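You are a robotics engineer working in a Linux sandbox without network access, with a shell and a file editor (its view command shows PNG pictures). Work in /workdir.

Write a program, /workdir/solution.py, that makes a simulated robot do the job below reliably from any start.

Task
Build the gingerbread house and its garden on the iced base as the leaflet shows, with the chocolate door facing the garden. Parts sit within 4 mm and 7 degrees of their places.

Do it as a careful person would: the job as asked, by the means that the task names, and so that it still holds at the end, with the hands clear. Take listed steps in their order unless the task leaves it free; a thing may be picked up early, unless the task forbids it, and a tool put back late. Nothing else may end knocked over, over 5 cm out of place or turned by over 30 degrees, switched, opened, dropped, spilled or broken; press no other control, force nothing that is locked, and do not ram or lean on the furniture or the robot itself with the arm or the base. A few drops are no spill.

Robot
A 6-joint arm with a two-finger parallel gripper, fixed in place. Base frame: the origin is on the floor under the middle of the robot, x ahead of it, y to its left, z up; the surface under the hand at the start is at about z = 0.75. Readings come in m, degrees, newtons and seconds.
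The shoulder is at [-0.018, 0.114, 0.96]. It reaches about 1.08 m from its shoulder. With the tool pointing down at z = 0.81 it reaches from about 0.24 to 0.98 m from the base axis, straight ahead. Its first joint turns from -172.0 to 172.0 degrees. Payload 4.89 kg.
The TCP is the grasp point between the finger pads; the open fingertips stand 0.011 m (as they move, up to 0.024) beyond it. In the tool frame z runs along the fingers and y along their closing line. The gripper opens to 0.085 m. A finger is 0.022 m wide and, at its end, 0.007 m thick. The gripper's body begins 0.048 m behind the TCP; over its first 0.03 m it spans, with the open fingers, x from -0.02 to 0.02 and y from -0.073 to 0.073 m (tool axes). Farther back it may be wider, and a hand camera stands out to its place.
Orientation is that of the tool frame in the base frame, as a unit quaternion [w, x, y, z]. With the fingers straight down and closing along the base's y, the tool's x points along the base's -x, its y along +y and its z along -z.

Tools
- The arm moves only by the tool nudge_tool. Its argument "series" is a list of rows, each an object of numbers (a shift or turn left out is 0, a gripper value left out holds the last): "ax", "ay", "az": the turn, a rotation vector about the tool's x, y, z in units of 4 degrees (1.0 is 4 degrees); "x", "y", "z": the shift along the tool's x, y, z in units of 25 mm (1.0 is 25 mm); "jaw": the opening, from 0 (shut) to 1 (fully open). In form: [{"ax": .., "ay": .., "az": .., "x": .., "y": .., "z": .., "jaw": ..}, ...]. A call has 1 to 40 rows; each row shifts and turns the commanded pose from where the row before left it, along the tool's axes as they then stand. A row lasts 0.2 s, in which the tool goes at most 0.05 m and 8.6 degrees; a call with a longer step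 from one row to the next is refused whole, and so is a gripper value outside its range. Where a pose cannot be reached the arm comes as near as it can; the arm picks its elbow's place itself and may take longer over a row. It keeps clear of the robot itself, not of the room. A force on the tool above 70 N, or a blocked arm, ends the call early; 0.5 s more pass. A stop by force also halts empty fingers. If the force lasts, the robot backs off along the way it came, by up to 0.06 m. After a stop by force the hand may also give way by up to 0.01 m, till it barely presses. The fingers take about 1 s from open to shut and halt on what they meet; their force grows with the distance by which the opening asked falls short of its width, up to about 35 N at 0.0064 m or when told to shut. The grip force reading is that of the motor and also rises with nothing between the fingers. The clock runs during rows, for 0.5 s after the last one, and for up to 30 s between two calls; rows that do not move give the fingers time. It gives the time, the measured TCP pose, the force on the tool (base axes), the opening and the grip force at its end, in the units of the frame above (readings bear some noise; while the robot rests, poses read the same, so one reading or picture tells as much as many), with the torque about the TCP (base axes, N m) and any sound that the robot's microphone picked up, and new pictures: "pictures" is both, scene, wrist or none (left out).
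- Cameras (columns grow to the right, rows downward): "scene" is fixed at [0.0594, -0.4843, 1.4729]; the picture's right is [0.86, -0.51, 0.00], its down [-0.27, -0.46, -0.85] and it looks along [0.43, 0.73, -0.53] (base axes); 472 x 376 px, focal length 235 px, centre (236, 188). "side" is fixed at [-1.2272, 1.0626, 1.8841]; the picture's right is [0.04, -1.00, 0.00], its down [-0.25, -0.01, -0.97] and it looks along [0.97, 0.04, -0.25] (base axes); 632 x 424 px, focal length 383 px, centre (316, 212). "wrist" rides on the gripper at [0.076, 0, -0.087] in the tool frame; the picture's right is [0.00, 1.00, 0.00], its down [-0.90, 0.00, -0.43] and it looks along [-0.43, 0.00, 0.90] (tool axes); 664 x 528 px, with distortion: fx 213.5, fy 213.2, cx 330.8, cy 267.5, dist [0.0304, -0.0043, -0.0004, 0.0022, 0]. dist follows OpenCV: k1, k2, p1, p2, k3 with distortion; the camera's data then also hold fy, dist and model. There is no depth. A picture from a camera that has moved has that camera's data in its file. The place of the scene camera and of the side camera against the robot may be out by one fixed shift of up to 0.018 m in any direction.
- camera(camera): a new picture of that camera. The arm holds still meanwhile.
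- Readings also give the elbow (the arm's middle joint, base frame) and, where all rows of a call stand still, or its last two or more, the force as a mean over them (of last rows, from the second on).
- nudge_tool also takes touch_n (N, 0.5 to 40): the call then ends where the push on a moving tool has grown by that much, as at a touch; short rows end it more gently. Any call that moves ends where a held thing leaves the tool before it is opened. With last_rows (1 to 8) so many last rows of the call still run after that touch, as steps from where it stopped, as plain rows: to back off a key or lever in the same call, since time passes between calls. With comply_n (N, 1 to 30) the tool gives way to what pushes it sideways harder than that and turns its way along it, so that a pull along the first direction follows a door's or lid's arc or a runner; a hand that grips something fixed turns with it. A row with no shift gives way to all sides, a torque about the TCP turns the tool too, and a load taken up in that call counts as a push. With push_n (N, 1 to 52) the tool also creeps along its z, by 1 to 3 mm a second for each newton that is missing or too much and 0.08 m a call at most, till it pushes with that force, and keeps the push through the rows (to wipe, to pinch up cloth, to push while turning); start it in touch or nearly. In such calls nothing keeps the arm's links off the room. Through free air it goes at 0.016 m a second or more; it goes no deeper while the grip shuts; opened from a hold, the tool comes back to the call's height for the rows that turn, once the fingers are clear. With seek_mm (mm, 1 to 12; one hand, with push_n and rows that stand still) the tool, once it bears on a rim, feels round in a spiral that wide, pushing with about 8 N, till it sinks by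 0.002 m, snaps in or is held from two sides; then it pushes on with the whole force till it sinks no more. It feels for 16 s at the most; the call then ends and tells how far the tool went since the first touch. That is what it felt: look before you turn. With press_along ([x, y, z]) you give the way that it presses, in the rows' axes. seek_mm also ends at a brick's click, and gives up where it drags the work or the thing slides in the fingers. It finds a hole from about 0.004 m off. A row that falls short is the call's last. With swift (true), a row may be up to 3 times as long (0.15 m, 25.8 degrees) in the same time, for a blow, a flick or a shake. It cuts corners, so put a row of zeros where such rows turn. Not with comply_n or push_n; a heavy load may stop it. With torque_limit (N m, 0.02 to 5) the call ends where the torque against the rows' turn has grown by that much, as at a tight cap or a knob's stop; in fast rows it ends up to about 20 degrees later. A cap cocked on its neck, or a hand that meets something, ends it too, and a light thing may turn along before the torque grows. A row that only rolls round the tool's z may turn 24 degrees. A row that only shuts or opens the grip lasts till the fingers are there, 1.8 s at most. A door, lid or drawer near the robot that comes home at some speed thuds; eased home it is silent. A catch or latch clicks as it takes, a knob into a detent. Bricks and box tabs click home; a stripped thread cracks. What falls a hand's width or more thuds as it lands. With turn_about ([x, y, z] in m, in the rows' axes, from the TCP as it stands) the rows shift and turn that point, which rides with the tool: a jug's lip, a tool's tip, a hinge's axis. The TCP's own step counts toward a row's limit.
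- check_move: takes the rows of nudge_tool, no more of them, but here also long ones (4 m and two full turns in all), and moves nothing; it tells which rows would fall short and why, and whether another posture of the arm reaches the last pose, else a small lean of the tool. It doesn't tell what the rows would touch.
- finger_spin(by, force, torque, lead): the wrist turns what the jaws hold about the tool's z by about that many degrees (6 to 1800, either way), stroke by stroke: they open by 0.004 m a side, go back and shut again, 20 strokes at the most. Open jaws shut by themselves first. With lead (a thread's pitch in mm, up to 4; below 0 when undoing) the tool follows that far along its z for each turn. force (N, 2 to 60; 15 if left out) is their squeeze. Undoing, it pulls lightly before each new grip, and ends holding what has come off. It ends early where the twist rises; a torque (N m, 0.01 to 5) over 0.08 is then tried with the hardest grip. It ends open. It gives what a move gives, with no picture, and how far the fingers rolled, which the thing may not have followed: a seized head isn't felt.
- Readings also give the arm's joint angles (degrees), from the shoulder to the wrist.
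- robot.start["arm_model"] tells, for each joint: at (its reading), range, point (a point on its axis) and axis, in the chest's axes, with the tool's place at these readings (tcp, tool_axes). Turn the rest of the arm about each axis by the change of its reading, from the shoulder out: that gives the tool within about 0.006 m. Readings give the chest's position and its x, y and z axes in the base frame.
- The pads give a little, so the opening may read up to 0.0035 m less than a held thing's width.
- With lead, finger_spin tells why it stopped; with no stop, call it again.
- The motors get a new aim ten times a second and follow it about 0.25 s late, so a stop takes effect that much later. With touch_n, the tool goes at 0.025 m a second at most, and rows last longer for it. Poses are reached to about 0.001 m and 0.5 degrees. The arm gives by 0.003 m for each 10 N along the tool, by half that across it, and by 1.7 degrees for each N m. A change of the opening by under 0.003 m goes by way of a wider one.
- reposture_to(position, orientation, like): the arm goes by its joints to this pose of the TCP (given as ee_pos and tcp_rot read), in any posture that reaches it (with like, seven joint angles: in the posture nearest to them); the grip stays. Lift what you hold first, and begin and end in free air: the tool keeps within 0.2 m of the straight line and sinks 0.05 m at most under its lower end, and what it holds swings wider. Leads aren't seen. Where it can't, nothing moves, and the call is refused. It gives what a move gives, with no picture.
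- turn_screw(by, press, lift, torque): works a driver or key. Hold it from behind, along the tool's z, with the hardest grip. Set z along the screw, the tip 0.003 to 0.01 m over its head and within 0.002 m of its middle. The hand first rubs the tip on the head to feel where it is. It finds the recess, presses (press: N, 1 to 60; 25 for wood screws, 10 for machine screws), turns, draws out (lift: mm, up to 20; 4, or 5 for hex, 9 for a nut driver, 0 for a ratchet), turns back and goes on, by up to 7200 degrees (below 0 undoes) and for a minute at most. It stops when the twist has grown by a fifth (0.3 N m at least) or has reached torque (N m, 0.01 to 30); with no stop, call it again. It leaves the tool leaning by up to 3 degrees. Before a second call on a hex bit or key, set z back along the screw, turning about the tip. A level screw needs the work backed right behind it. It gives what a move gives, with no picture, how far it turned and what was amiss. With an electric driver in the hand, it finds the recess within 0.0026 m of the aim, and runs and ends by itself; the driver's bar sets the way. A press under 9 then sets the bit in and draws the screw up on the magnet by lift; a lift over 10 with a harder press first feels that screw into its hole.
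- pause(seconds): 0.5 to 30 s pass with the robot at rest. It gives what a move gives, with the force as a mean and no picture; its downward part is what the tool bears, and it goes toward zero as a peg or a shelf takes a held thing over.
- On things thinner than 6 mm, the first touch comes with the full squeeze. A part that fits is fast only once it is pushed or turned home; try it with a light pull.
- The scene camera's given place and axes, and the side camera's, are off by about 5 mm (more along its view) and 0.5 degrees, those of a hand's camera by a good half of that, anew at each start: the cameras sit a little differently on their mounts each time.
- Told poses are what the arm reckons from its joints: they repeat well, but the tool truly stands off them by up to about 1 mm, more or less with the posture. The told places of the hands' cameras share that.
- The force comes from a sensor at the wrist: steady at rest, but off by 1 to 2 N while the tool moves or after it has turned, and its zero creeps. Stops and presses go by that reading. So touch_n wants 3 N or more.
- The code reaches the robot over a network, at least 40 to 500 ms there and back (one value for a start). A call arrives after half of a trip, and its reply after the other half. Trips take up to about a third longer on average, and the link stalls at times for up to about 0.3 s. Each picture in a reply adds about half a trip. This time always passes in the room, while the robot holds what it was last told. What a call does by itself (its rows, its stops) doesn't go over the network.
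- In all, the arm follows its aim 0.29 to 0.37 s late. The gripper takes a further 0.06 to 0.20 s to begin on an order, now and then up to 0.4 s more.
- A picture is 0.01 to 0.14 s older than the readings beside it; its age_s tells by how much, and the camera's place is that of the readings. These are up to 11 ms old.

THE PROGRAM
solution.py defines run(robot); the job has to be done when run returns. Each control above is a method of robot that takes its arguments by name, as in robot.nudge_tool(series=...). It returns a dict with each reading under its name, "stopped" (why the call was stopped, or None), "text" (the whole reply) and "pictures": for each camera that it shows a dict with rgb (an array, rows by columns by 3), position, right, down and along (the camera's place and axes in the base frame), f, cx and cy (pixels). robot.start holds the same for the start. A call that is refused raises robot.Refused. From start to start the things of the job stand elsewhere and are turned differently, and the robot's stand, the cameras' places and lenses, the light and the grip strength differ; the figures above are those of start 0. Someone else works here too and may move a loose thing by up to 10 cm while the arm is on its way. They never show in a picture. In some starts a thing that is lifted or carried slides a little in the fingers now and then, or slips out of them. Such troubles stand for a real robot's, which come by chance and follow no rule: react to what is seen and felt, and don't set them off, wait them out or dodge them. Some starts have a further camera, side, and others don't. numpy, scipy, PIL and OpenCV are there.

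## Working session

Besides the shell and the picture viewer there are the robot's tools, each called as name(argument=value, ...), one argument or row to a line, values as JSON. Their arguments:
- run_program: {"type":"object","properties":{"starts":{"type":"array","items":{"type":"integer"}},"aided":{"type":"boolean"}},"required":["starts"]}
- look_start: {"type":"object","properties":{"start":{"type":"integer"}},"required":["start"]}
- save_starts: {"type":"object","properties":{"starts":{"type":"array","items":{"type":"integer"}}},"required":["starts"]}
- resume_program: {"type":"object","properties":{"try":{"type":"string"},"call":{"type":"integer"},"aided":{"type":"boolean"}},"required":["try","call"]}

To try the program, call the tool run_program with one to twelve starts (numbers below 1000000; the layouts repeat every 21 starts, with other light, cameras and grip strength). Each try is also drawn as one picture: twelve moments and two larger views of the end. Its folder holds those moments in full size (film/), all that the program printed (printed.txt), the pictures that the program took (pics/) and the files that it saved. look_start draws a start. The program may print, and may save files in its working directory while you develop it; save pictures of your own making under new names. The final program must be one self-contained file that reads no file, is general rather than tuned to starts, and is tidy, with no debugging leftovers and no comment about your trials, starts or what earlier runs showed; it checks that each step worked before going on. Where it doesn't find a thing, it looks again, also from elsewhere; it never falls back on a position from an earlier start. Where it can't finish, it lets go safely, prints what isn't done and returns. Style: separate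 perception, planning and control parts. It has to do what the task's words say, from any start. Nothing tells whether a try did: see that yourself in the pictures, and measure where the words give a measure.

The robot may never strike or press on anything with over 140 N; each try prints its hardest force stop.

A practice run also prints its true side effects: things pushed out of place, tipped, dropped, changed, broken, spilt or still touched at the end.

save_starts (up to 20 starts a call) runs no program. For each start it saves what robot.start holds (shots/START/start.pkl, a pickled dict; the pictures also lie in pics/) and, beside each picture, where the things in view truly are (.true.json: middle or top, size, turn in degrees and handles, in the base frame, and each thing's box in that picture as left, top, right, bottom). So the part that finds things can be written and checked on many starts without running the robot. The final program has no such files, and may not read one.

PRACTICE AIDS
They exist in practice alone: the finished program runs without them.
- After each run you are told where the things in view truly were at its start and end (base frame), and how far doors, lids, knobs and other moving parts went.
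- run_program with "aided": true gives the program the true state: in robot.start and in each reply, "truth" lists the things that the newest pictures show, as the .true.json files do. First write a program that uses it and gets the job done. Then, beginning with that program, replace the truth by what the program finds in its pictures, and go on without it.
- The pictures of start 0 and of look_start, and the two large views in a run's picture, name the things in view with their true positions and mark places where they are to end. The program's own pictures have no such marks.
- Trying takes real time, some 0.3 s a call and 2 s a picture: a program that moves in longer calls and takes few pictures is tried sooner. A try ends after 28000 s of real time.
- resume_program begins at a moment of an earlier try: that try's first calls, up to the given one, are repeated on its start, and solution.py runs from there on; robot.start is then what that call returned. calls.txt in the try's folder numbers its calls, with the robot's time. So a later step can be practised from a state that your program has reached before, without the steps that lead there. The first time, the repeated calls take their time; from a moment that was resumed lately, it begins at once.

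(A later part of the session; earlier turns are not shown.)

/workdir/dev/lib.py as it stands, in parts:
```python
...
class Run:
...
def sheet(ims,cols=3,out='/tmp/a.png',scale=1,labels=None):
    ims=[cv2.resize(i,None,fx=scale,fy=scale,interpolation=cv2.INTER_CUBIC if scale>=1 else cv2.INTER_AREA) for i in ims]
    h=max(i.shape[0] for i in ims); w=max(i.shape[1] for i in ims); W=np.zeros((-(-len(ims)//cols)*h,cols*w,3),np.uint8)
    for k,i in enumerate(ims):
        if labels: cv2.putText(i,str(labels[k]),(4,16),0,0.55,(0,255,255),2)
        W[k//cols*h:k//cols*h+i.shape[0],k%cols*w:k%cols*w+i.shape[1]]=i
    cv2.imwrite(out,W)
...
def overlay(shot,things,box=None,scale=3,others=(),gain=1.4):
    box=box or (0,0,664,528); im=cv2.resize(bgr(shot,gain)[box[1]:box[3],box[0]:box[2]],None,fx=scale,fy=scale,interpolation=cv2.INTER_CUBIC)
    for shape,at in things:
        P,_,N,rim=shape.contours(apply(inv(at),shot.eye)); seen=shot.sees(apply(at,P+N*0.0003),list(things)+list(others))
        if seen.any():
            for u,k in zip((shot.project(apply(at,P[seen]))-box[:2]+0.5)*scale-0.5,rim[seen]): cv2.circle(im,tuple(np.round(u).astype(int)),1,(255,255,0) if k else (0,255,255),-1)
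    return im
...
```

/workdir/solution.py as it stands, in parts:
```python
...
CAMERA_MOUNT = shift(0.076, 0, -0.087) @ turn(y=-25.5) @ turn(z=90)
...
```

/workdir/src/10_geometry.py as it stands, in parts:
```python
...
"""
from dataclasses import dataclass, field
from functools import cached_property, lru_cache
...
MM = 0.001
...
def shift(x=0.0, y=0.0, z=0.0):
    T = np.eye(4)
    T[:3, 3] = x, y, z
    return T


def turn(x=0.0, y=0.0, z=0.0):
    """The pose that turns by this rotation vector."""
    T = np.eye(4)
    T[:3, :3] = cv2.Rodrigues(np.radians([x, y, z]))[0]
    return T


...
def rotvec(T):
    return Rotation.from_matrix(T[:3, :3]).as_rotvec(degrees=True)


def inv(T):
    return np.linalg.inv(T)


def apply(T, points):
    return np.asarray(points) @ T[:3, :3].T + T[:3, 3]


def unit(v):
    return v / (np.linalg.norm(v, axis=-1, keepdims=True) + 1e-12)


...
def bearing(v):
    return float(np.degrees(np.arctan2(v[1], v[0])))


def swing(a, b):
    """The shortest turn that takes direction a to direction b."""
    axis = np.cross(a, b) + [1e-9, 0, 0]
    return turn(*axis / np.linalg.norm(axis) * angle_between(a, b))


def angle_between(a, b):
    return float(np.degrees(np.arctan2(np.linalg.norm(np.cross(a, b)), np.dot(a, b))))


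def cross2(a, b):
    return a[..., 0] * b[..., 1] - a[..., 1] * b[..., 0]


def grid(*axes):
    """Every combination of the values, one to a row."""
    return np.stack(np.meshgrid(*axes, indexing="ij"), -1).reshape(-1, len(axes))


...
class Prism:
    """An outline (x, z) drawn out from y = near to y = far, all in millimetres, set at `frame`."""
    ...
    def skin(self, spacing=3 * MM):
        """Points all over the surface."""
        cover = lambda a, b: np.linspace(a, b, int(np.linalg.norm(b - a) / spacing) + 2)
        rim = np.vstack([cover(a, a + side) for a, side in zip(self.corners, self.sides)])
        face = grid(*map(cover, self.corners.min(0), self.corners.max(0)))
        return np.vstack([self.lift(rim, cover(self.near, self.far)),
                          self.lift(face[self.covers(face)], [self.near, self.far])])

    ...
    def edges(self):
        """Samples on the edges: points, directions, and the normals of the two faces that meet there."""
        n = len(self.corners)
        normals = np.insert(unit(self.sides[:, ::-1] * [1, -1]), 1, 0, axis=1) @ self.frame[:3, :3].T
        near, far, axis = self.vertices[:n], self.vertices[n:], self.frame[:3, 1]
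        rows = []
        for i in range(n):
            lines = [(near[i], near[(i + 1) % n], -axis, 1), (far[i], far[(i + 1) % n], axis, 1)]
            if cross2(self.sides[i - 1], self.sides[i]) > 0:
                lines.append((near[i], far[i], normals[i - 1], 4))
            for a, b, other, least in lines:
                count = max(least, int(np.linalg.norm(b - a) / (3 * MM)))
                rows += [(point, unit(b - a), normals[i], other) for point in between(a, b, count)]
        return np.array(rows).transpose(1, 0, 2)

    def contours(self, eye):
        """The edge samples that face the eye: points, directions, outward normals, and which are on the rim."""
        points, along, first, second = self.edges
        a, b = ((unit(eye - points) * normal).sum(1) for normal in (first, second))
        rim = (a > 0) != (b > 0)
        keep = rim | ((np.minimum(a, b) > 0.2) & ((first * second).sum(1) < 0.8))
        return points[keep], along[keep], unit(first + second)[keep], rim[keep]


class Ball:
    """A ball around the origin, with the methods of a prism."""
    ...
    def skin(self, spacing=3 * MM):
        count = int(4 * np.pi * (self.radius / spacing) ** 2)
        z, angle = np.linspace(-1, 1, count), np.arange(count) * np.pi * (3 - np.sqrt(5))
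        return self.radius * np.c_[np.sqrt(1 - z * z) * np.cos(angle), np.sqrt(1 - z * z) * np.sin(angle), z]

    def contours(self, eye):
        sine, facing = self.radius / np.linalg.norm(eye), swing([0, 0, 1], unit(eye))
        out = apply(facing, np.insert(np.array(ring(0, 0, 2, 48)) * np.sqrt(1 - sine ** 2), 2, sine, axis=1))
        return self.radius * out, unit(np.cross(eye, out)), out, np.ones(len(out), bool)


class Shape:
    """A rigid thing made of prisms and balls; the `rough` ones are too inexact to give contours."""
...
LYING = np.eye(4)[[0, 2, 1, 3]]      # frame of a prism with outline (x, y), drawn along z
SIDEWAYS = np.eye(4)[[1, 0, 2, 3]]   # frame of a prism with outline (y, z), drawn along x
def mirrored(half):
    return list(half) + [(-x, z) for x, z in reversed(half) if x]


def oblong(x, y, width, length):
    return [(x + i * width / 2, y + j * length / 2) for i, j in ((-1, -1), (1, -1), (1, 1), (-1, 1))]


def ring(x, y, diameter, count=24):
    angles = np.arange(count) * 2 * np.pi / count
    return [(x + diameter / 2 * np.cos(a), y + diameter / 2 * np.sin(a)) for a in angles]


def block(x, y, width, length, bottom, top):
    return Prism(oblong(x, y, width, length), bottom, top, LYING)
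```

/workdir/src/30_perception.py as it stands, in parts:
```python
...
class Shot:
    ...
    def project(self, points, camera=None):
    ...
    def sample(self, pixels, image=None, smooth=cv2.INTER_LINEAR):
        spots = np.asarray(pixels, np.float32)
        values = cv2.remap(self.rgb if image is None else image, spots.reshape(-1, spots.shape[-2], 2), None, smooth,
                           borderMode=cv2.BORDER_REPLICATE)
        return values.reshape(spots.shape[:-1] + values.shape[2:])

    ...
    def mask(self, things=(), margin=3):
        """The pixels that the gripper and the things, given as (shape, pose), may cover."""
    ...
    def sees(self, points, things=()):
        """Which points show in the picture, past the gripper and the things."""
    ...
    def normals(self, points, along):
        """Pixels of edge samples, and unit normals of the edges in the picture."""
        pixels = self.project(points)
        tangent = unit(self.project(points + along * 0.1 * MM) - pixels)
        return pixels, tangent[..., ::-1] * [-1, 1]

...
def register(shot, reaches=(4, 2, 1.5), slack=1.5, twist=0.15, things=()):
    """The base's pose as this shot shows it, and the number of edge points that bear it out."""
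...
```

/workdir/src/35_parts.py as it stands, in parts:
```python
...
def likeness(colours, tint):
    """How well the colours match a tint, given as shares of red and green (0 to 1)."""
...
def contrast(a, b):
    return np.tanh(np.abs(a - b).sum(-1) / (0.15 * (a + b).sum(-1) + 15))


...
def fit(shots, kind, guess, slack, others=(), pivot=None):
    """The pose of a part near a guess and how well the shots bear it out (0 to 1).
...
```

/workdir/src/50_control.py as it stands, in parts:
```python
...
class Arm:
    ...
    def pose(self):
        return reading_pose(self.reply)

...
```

View /tmp/a.png

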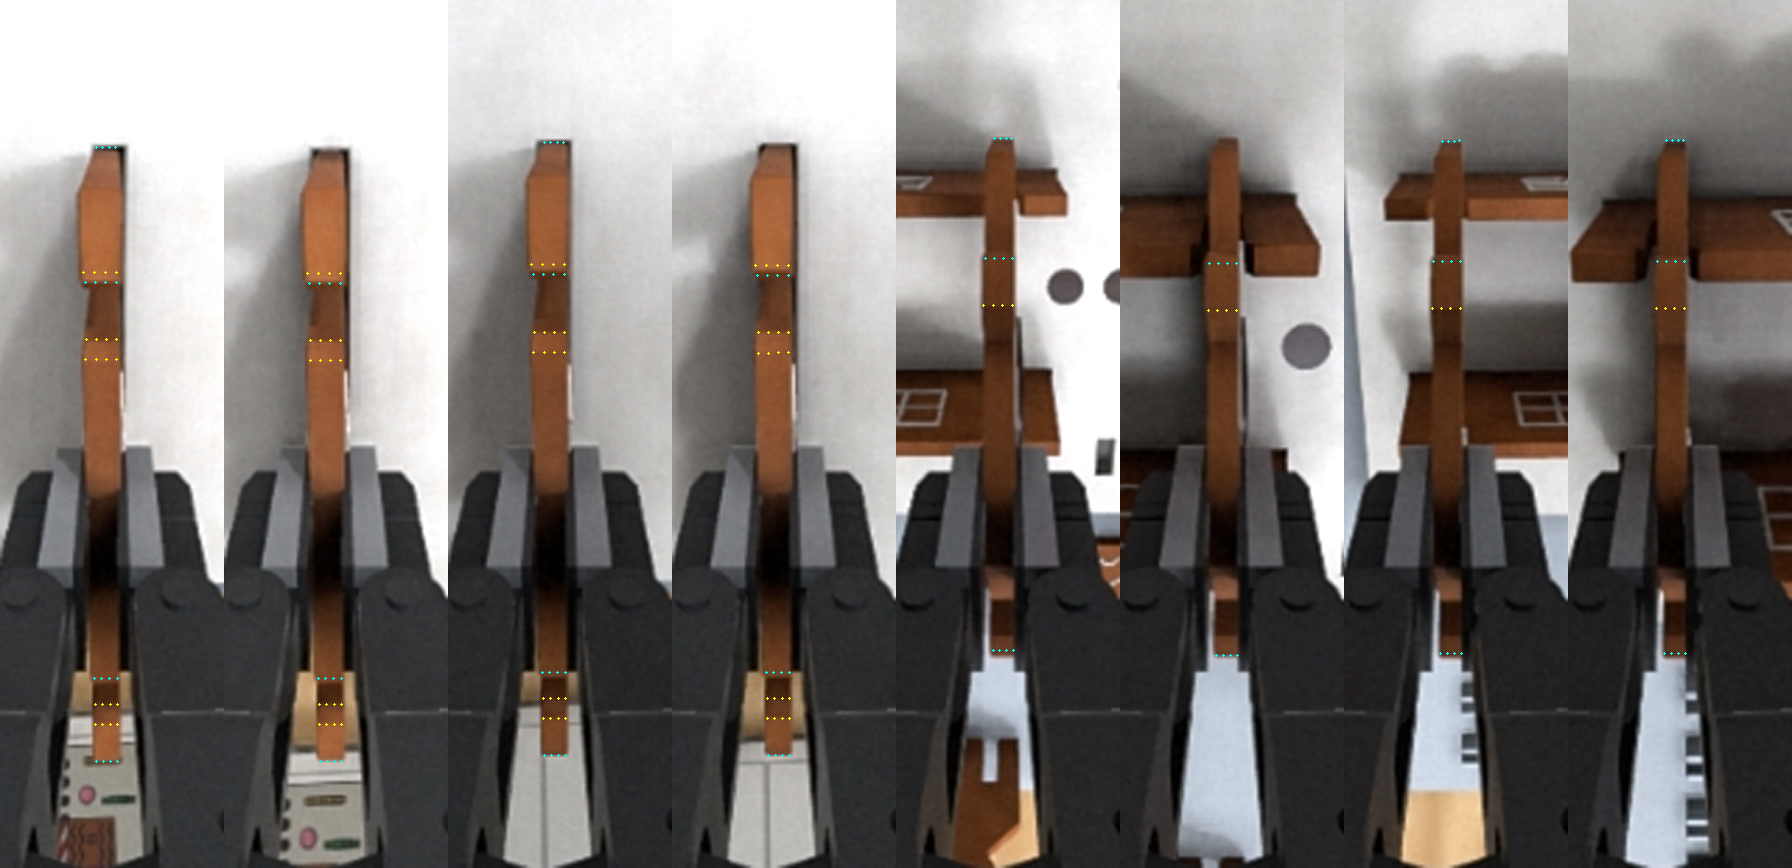

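```bash
cd /workdir && python3 - <<'E'
s=open('src/10_geometry.py').read()
s=s.replace('''            lines = [(near[i], near[(i + 1) % n], -axis, 1), (far[i], far[(i + 1) % n], axis, 1)]
            if cross2(self.sides[i - 1], self.sides[i]) > 0:
                lines.append((near[i], far[i], normals[i - 1], 4))
            for a, b, other, least in lines:
''','''            for a, b, other, least in ((near[i], near[(i + 1) % n], -axis, 1), (far[i], far[(i + 1) % n], axis, 1),
                                       (near[i], far[i], normals[i - 1], 4)):
''')
s=s.replace('''    def contours(self, eye):
        """The edge samples''','''    def contours(self, eye, grazing):
        """The edge samples''').replace("(np.minimum(a, b) > 0.2)","(np.minimum(a, b) > grazing)")
s=s.replace('''    def contours(self, eye):
        sine''','''    def contours(self, eye, grazing):
        sine''')
s=s.replace('''    def contours(self, eye):
        return [np.concatenate(column) for column in zip(*(solid.contours(eye) for solid in self.exact))]''','''    def contours(self, eye, grazing=0.2):
        return [np.concatenate(column) for column in zip(*(solid.contours(eye, grazing) for solid in self.exact))]''')
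s=s.replace('''    def contours(self, eye):
        columns = super().contours(eye)''','''    def contours(self, eye, grazing=0.04):
        columns = super().contours(eye, grazing)''')
s=s.replace('''def cross2(''','''def apart(a, b):
    """How far two poses are from each other: distance and angle."""
    return np.linalg.norm(a[:3, 3] - b[:3, 3]), np.linalg.norm(rotvec(inv(a) @ b))


def cross2(''')
s=s.replace("from dataclasses import dataclass, field","from dataclasses import dataclass, field, replace")
open('src/10_geometry.py','w').write(s)
E
cat > src/20_kit.py <<'E'


# ======================================================================================= kit model

BASE_HEIGHT = 0.776                      # of the iced top over the floor, roughly
BOARD, TABLE = -18 * MM, -26 * MM        # in the kit frame
PITCH = 38.0                             # of the roof
BALL_RADIUS, STICK = 12 * MM, 50 * MM    # of a cake pop; the stick is counted from the ball's middle

BASE_SLOTS = [oblong(side * x, y, width, length) for side in (-1, 1)
              for x, y, width, length in ((43, 40, 9.1, 126.6), (86, -50, 21.6, 9.1), (62, -103, 61.6, 9.1))]
BASE_HOLES = [ring(side * 36, -58, 6.8, 8) for side in (-1, 1)]
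BASE_PATH = [ring(0, -28 - 24 * k, 15.9, 16) for k in range(4)]
BOARD_OUTLINE = block(0, -20, 760, 340, -26, -18)
RACKS = -180, -225, -275, -325, 180, 225, 275, 320
FIXTURES = Shape(block(0, 0, 240, 250, -18, 0), block(250, -50, 100, 28, -18, -4),
                 *[block(x, y, 8, 6, -18, -4) for x in (205, 295) for y in (-139, -121)],
                 *[block(x + side * 7, 55, 5, 50, -18, -10) for x in RACKS for side in (-1, 1)])
OUT_OF_BOUNDS = Shape(Prism([(188, -26), (250, 245), (420, 245), (420, -26)], -300, 300, SIDEWAYS),
                      block(480, 0, 80, 800, 590, 600))


def on_slope(down, up):
    """The point of a gable that is `down` its slope from the apex and `up` off that slope."""
    c, s = np.cos(np.radians(PITCH)), np.sin(np.radians(PITCH))
    return down * c + up * s, 101 - down * s + up * c


def plate(half_outline):
    return Shape(Prism(mirrored(half_outline), -4, 4))


@dataclass(eq=False)
class Kind:
    """A kind of part.  Lengths are in millimetres."""
    name: str
    shape: Shape
    tint: tuple          # its shares of red and green under white light
    width: float         # where it is gripped
    squeeze: float       # the opening to ask for: enough to hold it, too little to crush it
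    tips: float          # the height in its own frame to which the fingertips go down
    lead_in: float       # the way that it goes into its place


GINGER = 0.51, 0.305
WALL = Kind("wall", plate([(61, 0), (62.5, 1.5), (62.5, 73), (50, 73), (47.7, 70), (47.7, 38), (38.3, 38),
                           (38.3, 70), (36, 73)]), GINGER, 8, 5.5, 55, 10)
GABLE = Kind("gable", plate([(36, 0), (38.3, 3), (38.3, 28), (47.7, 28), (47.7, 3), (50, 0), (62.5, 0), (62.5, 52.2),
                             on_slope(53, 0), on_slope(53, 8), on_slope(51, 11), on_slope(43, 11), on_slope(41, 8),
                             on_slope(41, 0), (0, 101)]), GINGER, 8, 5.5, 75, 63)
ROOF = Kind("roof panel", Shape(block(0, 0, 92, 136, 0, 8), rough=[Prism(ring(0, 0, 22, 12), 8, 28, LYING)]),
            GINGER, 22, 19.3, 11, 11)
CANDY = Kind("candy stick", Shape(Prism(ring(0, 0, 12), -65, 65)), (0.6, 0.19), 12, 10, -3, 4)
TREE = Kind("tree", plate([(10, 0), (10, 18), (26, 18), (13, 39.5), (20, 39.5), (8, 60), (14, 60), (0, 82)]),
            (0.25, 0.475), 8, 6.9, 52, 10)
POP = Kind("cake pop", Shape(Ball(24), Prism(ring(0, 0, 6, 16), -50, -11, LYING)), (0.42, 0.26), 24, 22.9, -6, 10)
FENCE = Kind("fence", plate([(28.5, 0), (30, 1.5), (30, 38.5), (24, 45), (18, 38.5), (18, 28), (14, 28), (14, 38.5),
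                             (8, 45), (2, 38.5), (2, 28)]), (0.445, 0.355), 8, 6.9, 25, 10)
PLATES = WALL, GABLE, TREE, FENCE


@dataclass(eq=False)
class Part:
    """A part, where it is thought to be (None if unknown), and the poses in which it would sit right."""
    kind: Kind
    pose: np.ndarray
    seats: list
    seated: bool = False


def leaflet():
    """The parts in the order of building.  Their first poses only tell where to look for them."""
    def at(x, y, z, yaw=0):
        return shift(x * MM, y * MM, z * MM) @ turn(z=yaw)

    def spun(seat, count=2):
        return [seat @ turn(z=360 * k / count) for k in range(count)]

    racks, sides = iter(at(x, 55, -18, 90) for x in RACKS), (1, -1)
    eave, height = on_slope(47, 0)
    return [*[Part(WALL, next(racks), spun(at(43 * side, 40, -10, 90))) for side in sides],
            *[Part(GABLE, next(racks), spun(at(0, y, 0))) for y in (-3, 83)],
            *[Part(ROOF, at(x, -110, -18), spun(at(eave * side, 40, height) @ turn(y=PITCH * side)))
              for x, side in zip((-195, -320), sides)],
            Part(CANDY, at(250, -130, -6, 90), spun(at(0, 40, 109.5))),
            *[Part(TREE, next(racks), spun(at(-86 * side, -50, -10))) for side in sides],
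            *[Part(POP, None, spun(at(-36 * side, -58, 40), 24)) for side in sides],
            *[Part(FENCE, next(racks), spun(at(-62 * side, -103, -10))) for side in sides]]


# ---------------------------------------------------------------------------------------- the hand

CAMERA_BODY = Shape(Prism([(37, -145), (37, -120), (62, -92), (91, -78), (106, -112)], -18, 18))
WRIST_JOINT = Shape(Ball(130))
DOWN = turn(y=180)


def hand(x, y, z, heading, lean=0.0):
    """A tool pose.  The camera looks toward `heading`; `lean` swings the fingers that way."""
    return shift(x, y, z) @ turn(z=heading) @ turn(y=-lean) @ DOWN


def fingertip(opening):
    """How far the fingertips stand beyond the TCP."""
    return np.sqrt(0.0575 ** 2 - (opening / 2 - 0.0057) ** 2) - 0.033


@lru_cache(None)
def gripper(opening):
    """The gripper's shape in the tool frame."""
    h, t = opening / 2 / MM, fingertip(opening) / MM
    knuckle = np.interp(opening, [0, 0.04, 0.085], [55, 61, 62]), np.interp(opening, [0, 0.085], [-63, -87])
    finger = [(h, t), (h + 8, t), (h + 14, t - 22), (h + 15, t - 37), (h, t - 37)]
    joint = [(h, t - 37), (h + 20, t - 37), (h + 32, t - 47), (knuckle[0] + 7, knuckle[1] + 3),
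             (knuckle[0] + 5, knuckle[1] - 7), (20, -90), (7, -78), (h, t - 50)]
    link = [(h + 1, t - 40), (h + 14, t - 40), (20, -78), (7, -78)]
    prisms = [Prism(ring(0, 0, 78, 12), -190, -66, LYING), block(0, 0, 38, 36, -66, -50),
              block(-48, 0, 21, 44, -135, -85)]
    for side in (-1, 1):
        for outline, half in ((finger, 11), (joint, 14), (link, 19.5)):
            prisms.append(Prism([(side * y, z) for y, z in outline], -half, half, SIDEWAYS))
    return Shape(*prisms)
E
cat >> src/35_parts.py <<'E'


def find_balls(shot):
    """Rough middles of the cake pops' balls in the shot, from their sizes in it."""
    pink = (likeness(cv2.GaussianBlur(shot.rgb, (0, 0), 1), POP.tint) > 0.4).astype(np.uint8)
    pink = cv2.morphologyEx(pink, cv2.MORPH_OPEN, np.ones((5, 5), np.uint8))
    middles = []
    for blob in cv2.findContours(pink, cv2.RETR_EXTERNAL, cv2.CHAIN_APPROX_NONE)[0]:
        rays = shot.rays(blob[:, 0])
        facing = swing([0, 0, 1], rays.mean(0))
        flat = (apply(inv(facing), rays)[:, :2] * 1000).astype(np.float32)
        middle, radius = cv2.minEnclosingCircle(flat)
        if cv2.contourArea(flat) > 0.45 * np.pi * radius ** 2:
            ray = apply(facing, unit(np.array([*middle, 1000])))
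            middles.append(shot.eye + ray * BALL_RADIUS / (radius / 1000 + 0.3 / shot.focal[0]))
    return middles


def aim_stick(shots, middle, allowed):
    """The pose of a pop with its ball at `middle`, with the allowed stick direction that the shots show best."""
    directions = unit(Ball(2).skin(0.045 * MM))
    directions = directions[allowed(directions)]
    lengths = np.r_[np.linspace(16, 48, 14), 53, 55, 57] * MM
    axis = middle + directions[:, None] * lengths[:, None]
    merit = np.zeros(len(directions))
    for shot in shots:
        across = unit(np.cross(directions[:, None], axis - shot.eye)) * 4.5 * MM
        pixels = shot.project(axis)
        hidden = shot.sample(pixels, shot.mask([(BALL.shape, shift(*middle))], 0), cv2.INTER_NEAREST)
        core, left, right = (shot.sample(shot.project(axis + side * across)) for side in (0, -1, 1))
        white = np.clip(1.5 - np.abs(core / (core.mean(-1, keepdims=True) + 1) - [1.02, 1, 0.97]).sum(-1) * 6, 0, 1)
        ridge = np.minimum(contrast(core, left), contrast(core, right)) * white * (hidden == 0)
        merit += ridge @ np.where(lengths < STICK, 1, -1)
    return shift(*middle) @ swing([0, 0, -1], directions[merit.argmax()])


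BALL = replace(POP, shape=Shape(POP.shape.solids[0]))


def locate_pop(shots, middle, others):
    """The pose of a resting pop whose ball is near `middle`, and how well the shots bear it out."""
    sight = shift(*middle) @ swing([0, 0, 1], unit(middle - shots[-1].eye))
    middle = fit(shots, BALL, shift(*middle), (2, 2, 10, 0.01, 0.01, 0.01), others, sight)[0][:3, 3]
    rests = lambda directions: np.abs(middle[2] + STICK * directions[:, 2] + 10 * MM) < 18 * MM
    if not TABLE < middle[2] < 55 * MM:
        return None, 0.0
    return fit(shots, POP, aim_stick(shots, middle, rests), (1, 1, 1, 3, 3, 0.01), others)
E
rm -f src/50_control.py; cd dev && python3 - <<'E'
from lib import *
ims=[]
for st in ('0','2','17'):
    r=Run(9,st); r7=Run(7)
    s=r.shot(1); r.rig.gain=np.ones(3)
    r.rig.mount=r7.rig.mount if st=='0' else CAMERA_MOUNT
    s=r.shot(1); p=grid(np.arange(-100,101,20),np.arange(-80,121,20),[0])*MM; r.rig.gain=170/np.median(s.sample(s.project(p[s.sees(p)])),0)
    hov=[n for n in r.pics if abs(r.shot(n).tool[2,3]-0.14)<0.003][0]
    shots=[r.shot(hov),r.shot(1)]
    for s in shots:
        b,n=register(s,(8,4,2),6,0.5); s.tool=inv(b)@s.tool
    s=shots[-1]; others=[(FIXTURES,np.eye(4))]; th=[]
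    for m in find_balls(s):
        for sh in (shots[-1:],shots):
            t=time.time(); P,sup=locate_pop(sh,m,others); print(st,len(sh),m*1000,'->',None if P is None else (P[:3,3]*1000,'tilt %.1f az %.1f'%(angle_between(P[:3,2],[0,0,1]),bearing(-P[:3,2]))),'%.2f %.1fs'%(sup,time.time()-t))
        if P is not None: th.append((POP.shape,P))
    ims+=[overlay(x,th,(220,160,460,320),2.6,others) for x in shots]
    for n in r.pics[-4:]: print('  in hand',[apply(inv(r.shot(n).tool),m)*1000 for m in find_balls(r.shot(n))])
sheet(ims[::2]+ims[1::2],3)
E
```

```text
0 1 [161.97 -21.27 -15.94] -> (array([163.13, -23.52, -10.31]), 'tilt 79.1 az 51.3') 0.93 0.6s
0 2 [161.97 -21.27 -15.94] -> (array([165.15, -27.16,  -2.73]), 'tilt 76.8 az 53.0') 0.85 1.2s
0 1 [281.89 -48.03  28.37] -> (array([280.70, -49.58,  32.92]), 'tilt 0.4 az 146.9') 0.94 0.4s
0 2 [281.89 -48.03  28.37] -> (array([280.48, -49.95,  34.04]), 'tilt 0.9 az -141.9') 0.85 0.9s
0 1 [ 400.43 -133.09 -261.31] -> None 0.00 0.2s
0 2 [ 400.43 -133.09 -261.31] -> None 0.00 0.4s
  in hand [array([-752.40,  874.72,  244.28]), array([-214.92, -595.02,  234.25]), array([ 3.75, -0.13, 12.37])]
  in hand [array([ -61.91, -112.60,   74.08]), array([ 1.85, -0.10, 14.86]), array([-131.04, -429.02,  353.65])]
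  in hand [array([ -61.16, -112.67,   74.55]), array([ 1.23, -0.00, 15.34]), array([-154.00, -483.49,  409.46])]
  in hand [array([ -61.99, -113.16,   74.76]), array([-117.66, -406.38,  330.62]), array([ -2.14,  -1.52, 111.35])]
2 1 [195.48 -24.02  -9.22] -> (array([195.33, -25.13,  -6.45]), 'tilt 77.5 az -155.7') 0.96 1.2s
2 2 [195.48 -24.02  -9.22] -> (array([195.37, -25.51,  -5.98]), 'tilt 80.3 az -154.7') 0.86 1.9s
2 1 [281.57 -48.38  29.40] -> (array([281.44, -48.47,  29.96]), 'tilt 56.9 az 159.1') 0.79 0.9s
2 2 [281.57 -48.38  29.40] -> (array([281.44, -48.52,  30.05]), 'tilt 56.8 az 159.1') 0.74 0.8s
2 1 [ 414.98 -134.72 -314.34] -> None 0.00 0.3s
2 2 [ 414.98 -134.72 -314.34] -> None 0.00 0.5s
  in hand [array([-478.33, -516.25,  241.70])]
  in hand [array([-187.76, -268.94,  277.34]), array([-385.50, 1171.34,  657.16]), array([-317.27, 1227.59,  669.57])]
  in hand [array([-245.96,    0.25,  193.43]), array([-388.65, 1177.79,  654.95]), array([-299.23, 1169.56,  627.05])]
  in hand [array([-161.56, -242.16,  242.74]), array([-385.65, 1175.43,  657.43]), array([-281.52, 1115.27,  597.51]), array([-36.96,  -1.37, 126.66])]
17 1 [281.99 -47.62  27.23] -> (array([280.75, -49.20,  31.96]), 'tilt 57.4 az 158.4') 0.77 0.6s
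17 2 [281.99 -47.62  27.23] -> (array([280.35, -49.95,  33.96]), 'tilt 51.4 az 153.3') 0.56 1.2s
17 1 [170.51 -45.12 -10.85] -> (array([171.16, -46.87,  -5.38]), 'tilt 105.6 az -106.2') 0.86 0.6s
17 2 [170.51 -45.12 -10.85] -> (array([170.88, -46.81,  -6.35]), 'tilt 78.0 az -115.1') 0.92 1.1s
17 1 [ 450.35 -129.77 -419.10] -> None 0.00 0.4s
17 2 [ 450.35 -129.77 -419.10] -> None 0.00 0.5s
  in hand [array([ -38.40, -109.40,  -16.95]), array([ 4.34, -2.43, 17.15])]
  in hand [array([-605.82, 1115.06,  456.39]), array([ -39.29, -109.52,   76.49]), array([ 0.66, -2.38, 21.48]), array([ -86.34, -468.03,  469.47])]
  in hand [array([ -39.34, -109.02,   75.75]), array([ 0.60, -2.26, 21.78]), array([ -82.29, -456.06,  452.84])]
  in hand [array([-571.82, 1062.54,  425.63]), array([ -39.99, -109.44,   76.46]), array([ -1.43,  -1.86, 113.58]), array([ -82.29, -456.06,  452.84])]
```

View /tmp/a.png

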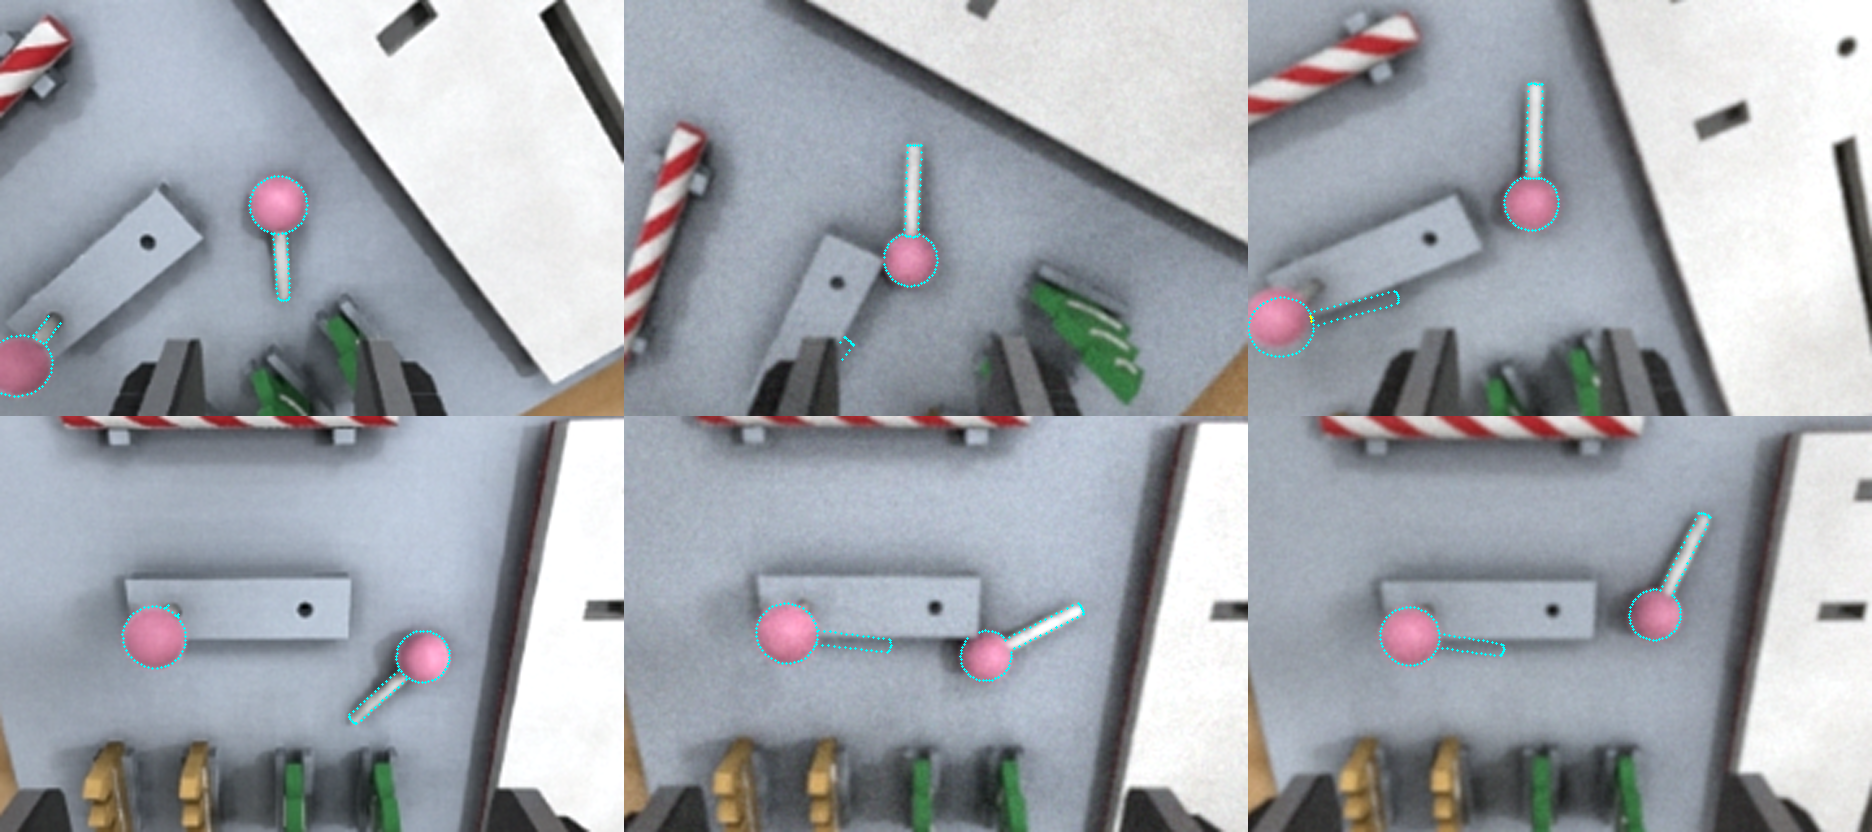

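```bash
cd /workdir; ls; ls src dev runs; wc -l src/*; cat dev/build.sh; cat src/10_geometry.py
```

```text
__pycache__
dev
pics
runs
shots
solution.py
src
start0
dev:
build.sh
cam0.py
ctl0.py
fitbase.py
lib.py
mont.py

runs:
002_start20
003_start0
004_start0
005_start0
006_start0
007_start0
008_start0
009_start0
009_start17
009_start2

src:
10_geometry.py
20_kit.py
30_perception.py
35_parts.py
90_debug.py
  219 src/10_geometry.py
  122 src/20_kit.py
  230 src/30_perception.py
  140 src/35_parts.py
   43 src/90_debug.py
  754 total
#!/bin/bash
cd /workdir/src
if [ "$1" = final ]; then cat [1-8]*.py | grep -v '^ *note(' > ../solution.py; else cat [1-9]*.py > ../solution.py; fi
python3 -m py_compile ../solution.py
"""Builds the gingerbread house and its garden on the iced base.

Parts: geometry, kit model, perception, planning, control, job.
Poses are 4x4 matrices, lengths are metres and angles degrees.  The kit frame has its origin in the
middle of the iced top, z up, and the garden on its -y side.
"""
from dataclasses import dataclass, field, replace
from functools import cached_property, lru_cache

import cv2
import numpy as np
from scipy.ndimage import gaussian_filter1d
from scipy.optimize import least_squares
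from scipy.spatial.transform import Rotation

MM = 0.001


# ======================================================================================== geometry

def shift(x=0.0, y=0.0, z=0.0):
    T = np.eye(4)
    T[:3, 3] = x, y, z
    return T


def turn(x=0.0, y=0.0, z=0.0):
    """The pose that turns by this rotation vector."""
    T = np.eye(4)
    T[:3, :3] = cv2.Rodrigues(np.radians([x, y, z]))[0]
    return T


def step(v):
    """The pose for six numbers: a shift in millimetres and a rotation vector."""
    return shift(*np.multiply(v[:3], MM)) @ turn(*v[3:])


def rotvec(T):
    return Rotation.from_matrix(T[:3, :3]).as_rotvec(degrees=True)


def inv(T):
    return np.linalg.inv(T)


def apply(T, points):
    return np.asarray(points) @ T[:3, :3].T + T[:3, 3]


def unit(v):
    return v / (np.linalg.norm(v, axis=-1, keepdims=True) + 1e-12)


def wrap(angle, around=0.0):
    return (angle - around + 180.0) % 360.0 - 180.0 + around


def bearing(v):
    return float(np.degrees(np.arctan2(v[1], v[0])))


def swing(a, b):
    """The shortest turn that takes direction a to direction b."""
    axis = np.cross(a, b) + [1e-9, 0, 0]
    return turn(*axis / np.linalg.norm(axis) * angle_between(a, b))


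def angle_between(a, b):
    return float(np.degrees(np.arctan2(np.linalg.norm(np.cross(a, b)), np.dot(a, b))))


def apart(a, b):
    """How far two poses are from each other: distance and angle."""
    return np.linalg.norm(a[:3, 3] - b[:3, 3]), np.linalg.norm(rotvec(inv(a) @ b))


def cross2(a, b):
    return a[..., 0] * b[..., 1] - a[..., 1] * b[..., 0]


def grid(*axes):
    """Every combination of the values, one to a row."""
    return np.stack(np.meshgrid(*axes, indexing="ij"), -1).reshape(-1, len(axes))


def between(a, b, count):
    return a + (b - a) * np.arange(1, count + 1)[:, None] / (count + 1)


class Prism:
    """An outline (x, z) drawn out from y = near to y = far, all in millimetres, set at `frame`."""

    def __init__(self, outline, near, far, frame=np.eye(4)):
        corners = np.array(outline, float) * MM
        if cross2(corners, np.roll(corners, -1, 0)).sum() < 0:
            corners = corners[::-1]
        self.corners, self.sides = corners, np.roll(corners, -1, 0) - corners
        self.near, self.far = near * MM, far * MM
        self.frame, self.into = frame, inv(frame)
        self.vertices = self.lift(corners, [self.near, self.far])

    def lift(self, flat, depths):
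        return apply(self.frame, np.vstack([np.insert(flat, 1, y, axis=1) for y in depths]))

    def covers(self, q):
        """Whether the points (x, z) lie within the outline."""
        a, d = self.corners - q[:, None], self.sides
        straddles = (a[..., 1] > 0) != (a[..., 1] + d[:, 1] > 0)
        return (straddles & (cross2(a, d) * d[:, 1] > 0)).sum(1) % 2 == 1

    def blocks(self, points, eye):
        """Whether the prism lies between each point and the eye."""
        p = apply(self.into, points)
        d = apply(self.into, eye) - p
        t = (np.array([self.near, self.far]) - p[:, 1:2]) / (d[:, 1:2] + 1e-12)
        t0, t1 = np.maximum(t.min(1), 0), np.minimum(t.max(1), 1)
        start, way = (p + t0[:, None] * d)[:, ::2], ((t1 - t0)[:, None] * d)[:, None, ::2]
        a = self.corners - start[:, None]
        det = cross2(way, self.sides) + 1e-18
        s, u = cross2(a, self.sides) / det, cross2(a, way) / det
        return (t1 > t0) & (((s > 0) & (s < 1) & (u >= 0) & (u < 1)).any(1) | self.covers(start))

    def skin(self, spacing=3 * MM):
        """Points all over the surface."""
        cover = lambda a, b: np.linspace(a, b, int(np.linalg.norm(b - a) / spacing) + 2)
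        rim = np.vstack([cover(a, a + side) for a, side in zip(self.corners, self.sides)])
        face = grid(*map(cover, self.corners.min(0), self.corners.max(0)))
        return np.vstack([self.lift(rim, cover(self.near, self.far)),
                          self.lift(face[self.covers(face)], [self.near, self.far])])

    @cached_property
    def edges(self):
        """Samples on the edges: points, directions, and the normals of the two faces that meet there."""
        n = len(self.corners)
        normals = np.insert(unit(self.sides[:, ::-1] * [1, -1]), 1, 0, axis=1) @ self.frame[:3, :3].T
        near, far, axis = self.vertices[:n], self.vertices[n:], self.frame[:3, 1]
        rows = []
        for i in range(n):
            for a, b, other, least in ((near[i], near[(i + 1) % n], -axis, 1), (far[i], far[(i + 1) % n], axis, 1),
                                       (near[i], far[i], normals[i - 1], 4)):
                count = max(least, int(np.linalg.norm(b - a) / (3 * MM)))
                rows += [(point, unit(b - a), normals[i], other) for point in between(a, b, count)]
        return np.array(rows).transpose(1, 0, 2)

    def contours(self, eye, grazing):
        """The edge samples that face the eye: points, directions, outward normals, and which are on the rim."""
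        points, along, first, second = self.edges
        a, b = ((unit(eye - points) * normal).sum(1) for normal in (first, second))
        rim = (a > 0) != (b > 0)
        keep = rim | ((np.minimum(a, b) > grazing) & ((first * second).sum(1) < 0.8))
        return points[keep], along[keep], unit(first + second)[keep], rim[keep]


class Ball:
    """A ball around the origin, with the methods of a prism."""

    def __init__(self, diameter):
        self.radius = diameter / 2 * MM
        self.vertices = self.skin(self.radius / 2)

    def blocks(self, points, eye):
        way = unit(eye - points)
        t = -(points * way).sum(1)
        return (t > 0) & (np.linalg.norm(points + t[:, None] * way, axis=1) < self.radius)

    def skin(self, spacing=3 * MM):
        count = int(4 * np.pi * (self.radius / spacing) ** 2)
        z, angle = np.linspace(-1, 1, count), np.arange(count) * np.pi * (3 - np.sqrt(5))
        return self.radius * np.c_[np.sqrt(1 - z * z) * np.cos(angle), np.sqrt(1 - z * z) * np.sin(angle), z]

    def contours(self, eye, grazing):
        sine, facing = self.radius / np.linalg.norm(eye), swing([0, 0, 1], unit(eye))
        out = apply(facing, np.insert(np.array(ring(0, 0, 2, 48)) * np.sqrt(1 - sine ** 2), 2, sine, axis=1))
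        return self.radius * out, unit(np.cross(eye, out)), out, np.ones(len(out), bool)


class Shape:
    """A rigid thing made of prisms and balls; the `rough` ones are too inexact to give contours."""

    def __init__(self, *exact, rough=()):
        self.exact, self.solids = exact, [*exact, *rough]

    @cached_property
    def skin(self):
        return np.vstack([solid.skin() for solid in self.solids])

    def contours(self, eye, grazing=0.2):
        return [np.concatenate(column) for column in zip(*(solid.contours(eye, grazing) for solid in self.exact))]


class EdgeOn(Shape):
    """A plate seen edge-on, where only the short edges across it tell how it lies in its plane."""

    def contours(self, eye, grazing=0.04):
        columns = super().contours(eye, grazing)
        return [column[np.abs(columns[1][:, 1]) > 0.9] for column in columns]


LYING = np.eye(4)[[0, 2, 1, 3]]      # frame of a prism with outline (x, y), drawn along z
SIDEWAYS = np.eye(4)[[1, 0, 2, 3]]   # frame of a prism with outline (y, z), drawn along x


def mirrored(half):
    return list(half) + [(-x, z) for x, z in reversed(half) if x]


def oblong(x, y, width, length):
    return [(x + i * width / 2, y + j * length / 2) for i, j in ((-1, -1), (1, -1), (1, 1), (-1, 1))]


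def ring(x, y, diameter, count=24):
    angles = np.arange(count) * 2 * np.pi / count
    return [(x + diameter / 2 * np.cos(a), y + diameter / 2 * np.sin(a)) for a in angles]


def block(x, y, width, length, bottom, top):
    return Prism(oblong(x, y, width, length), bottom, top, LYING)
```

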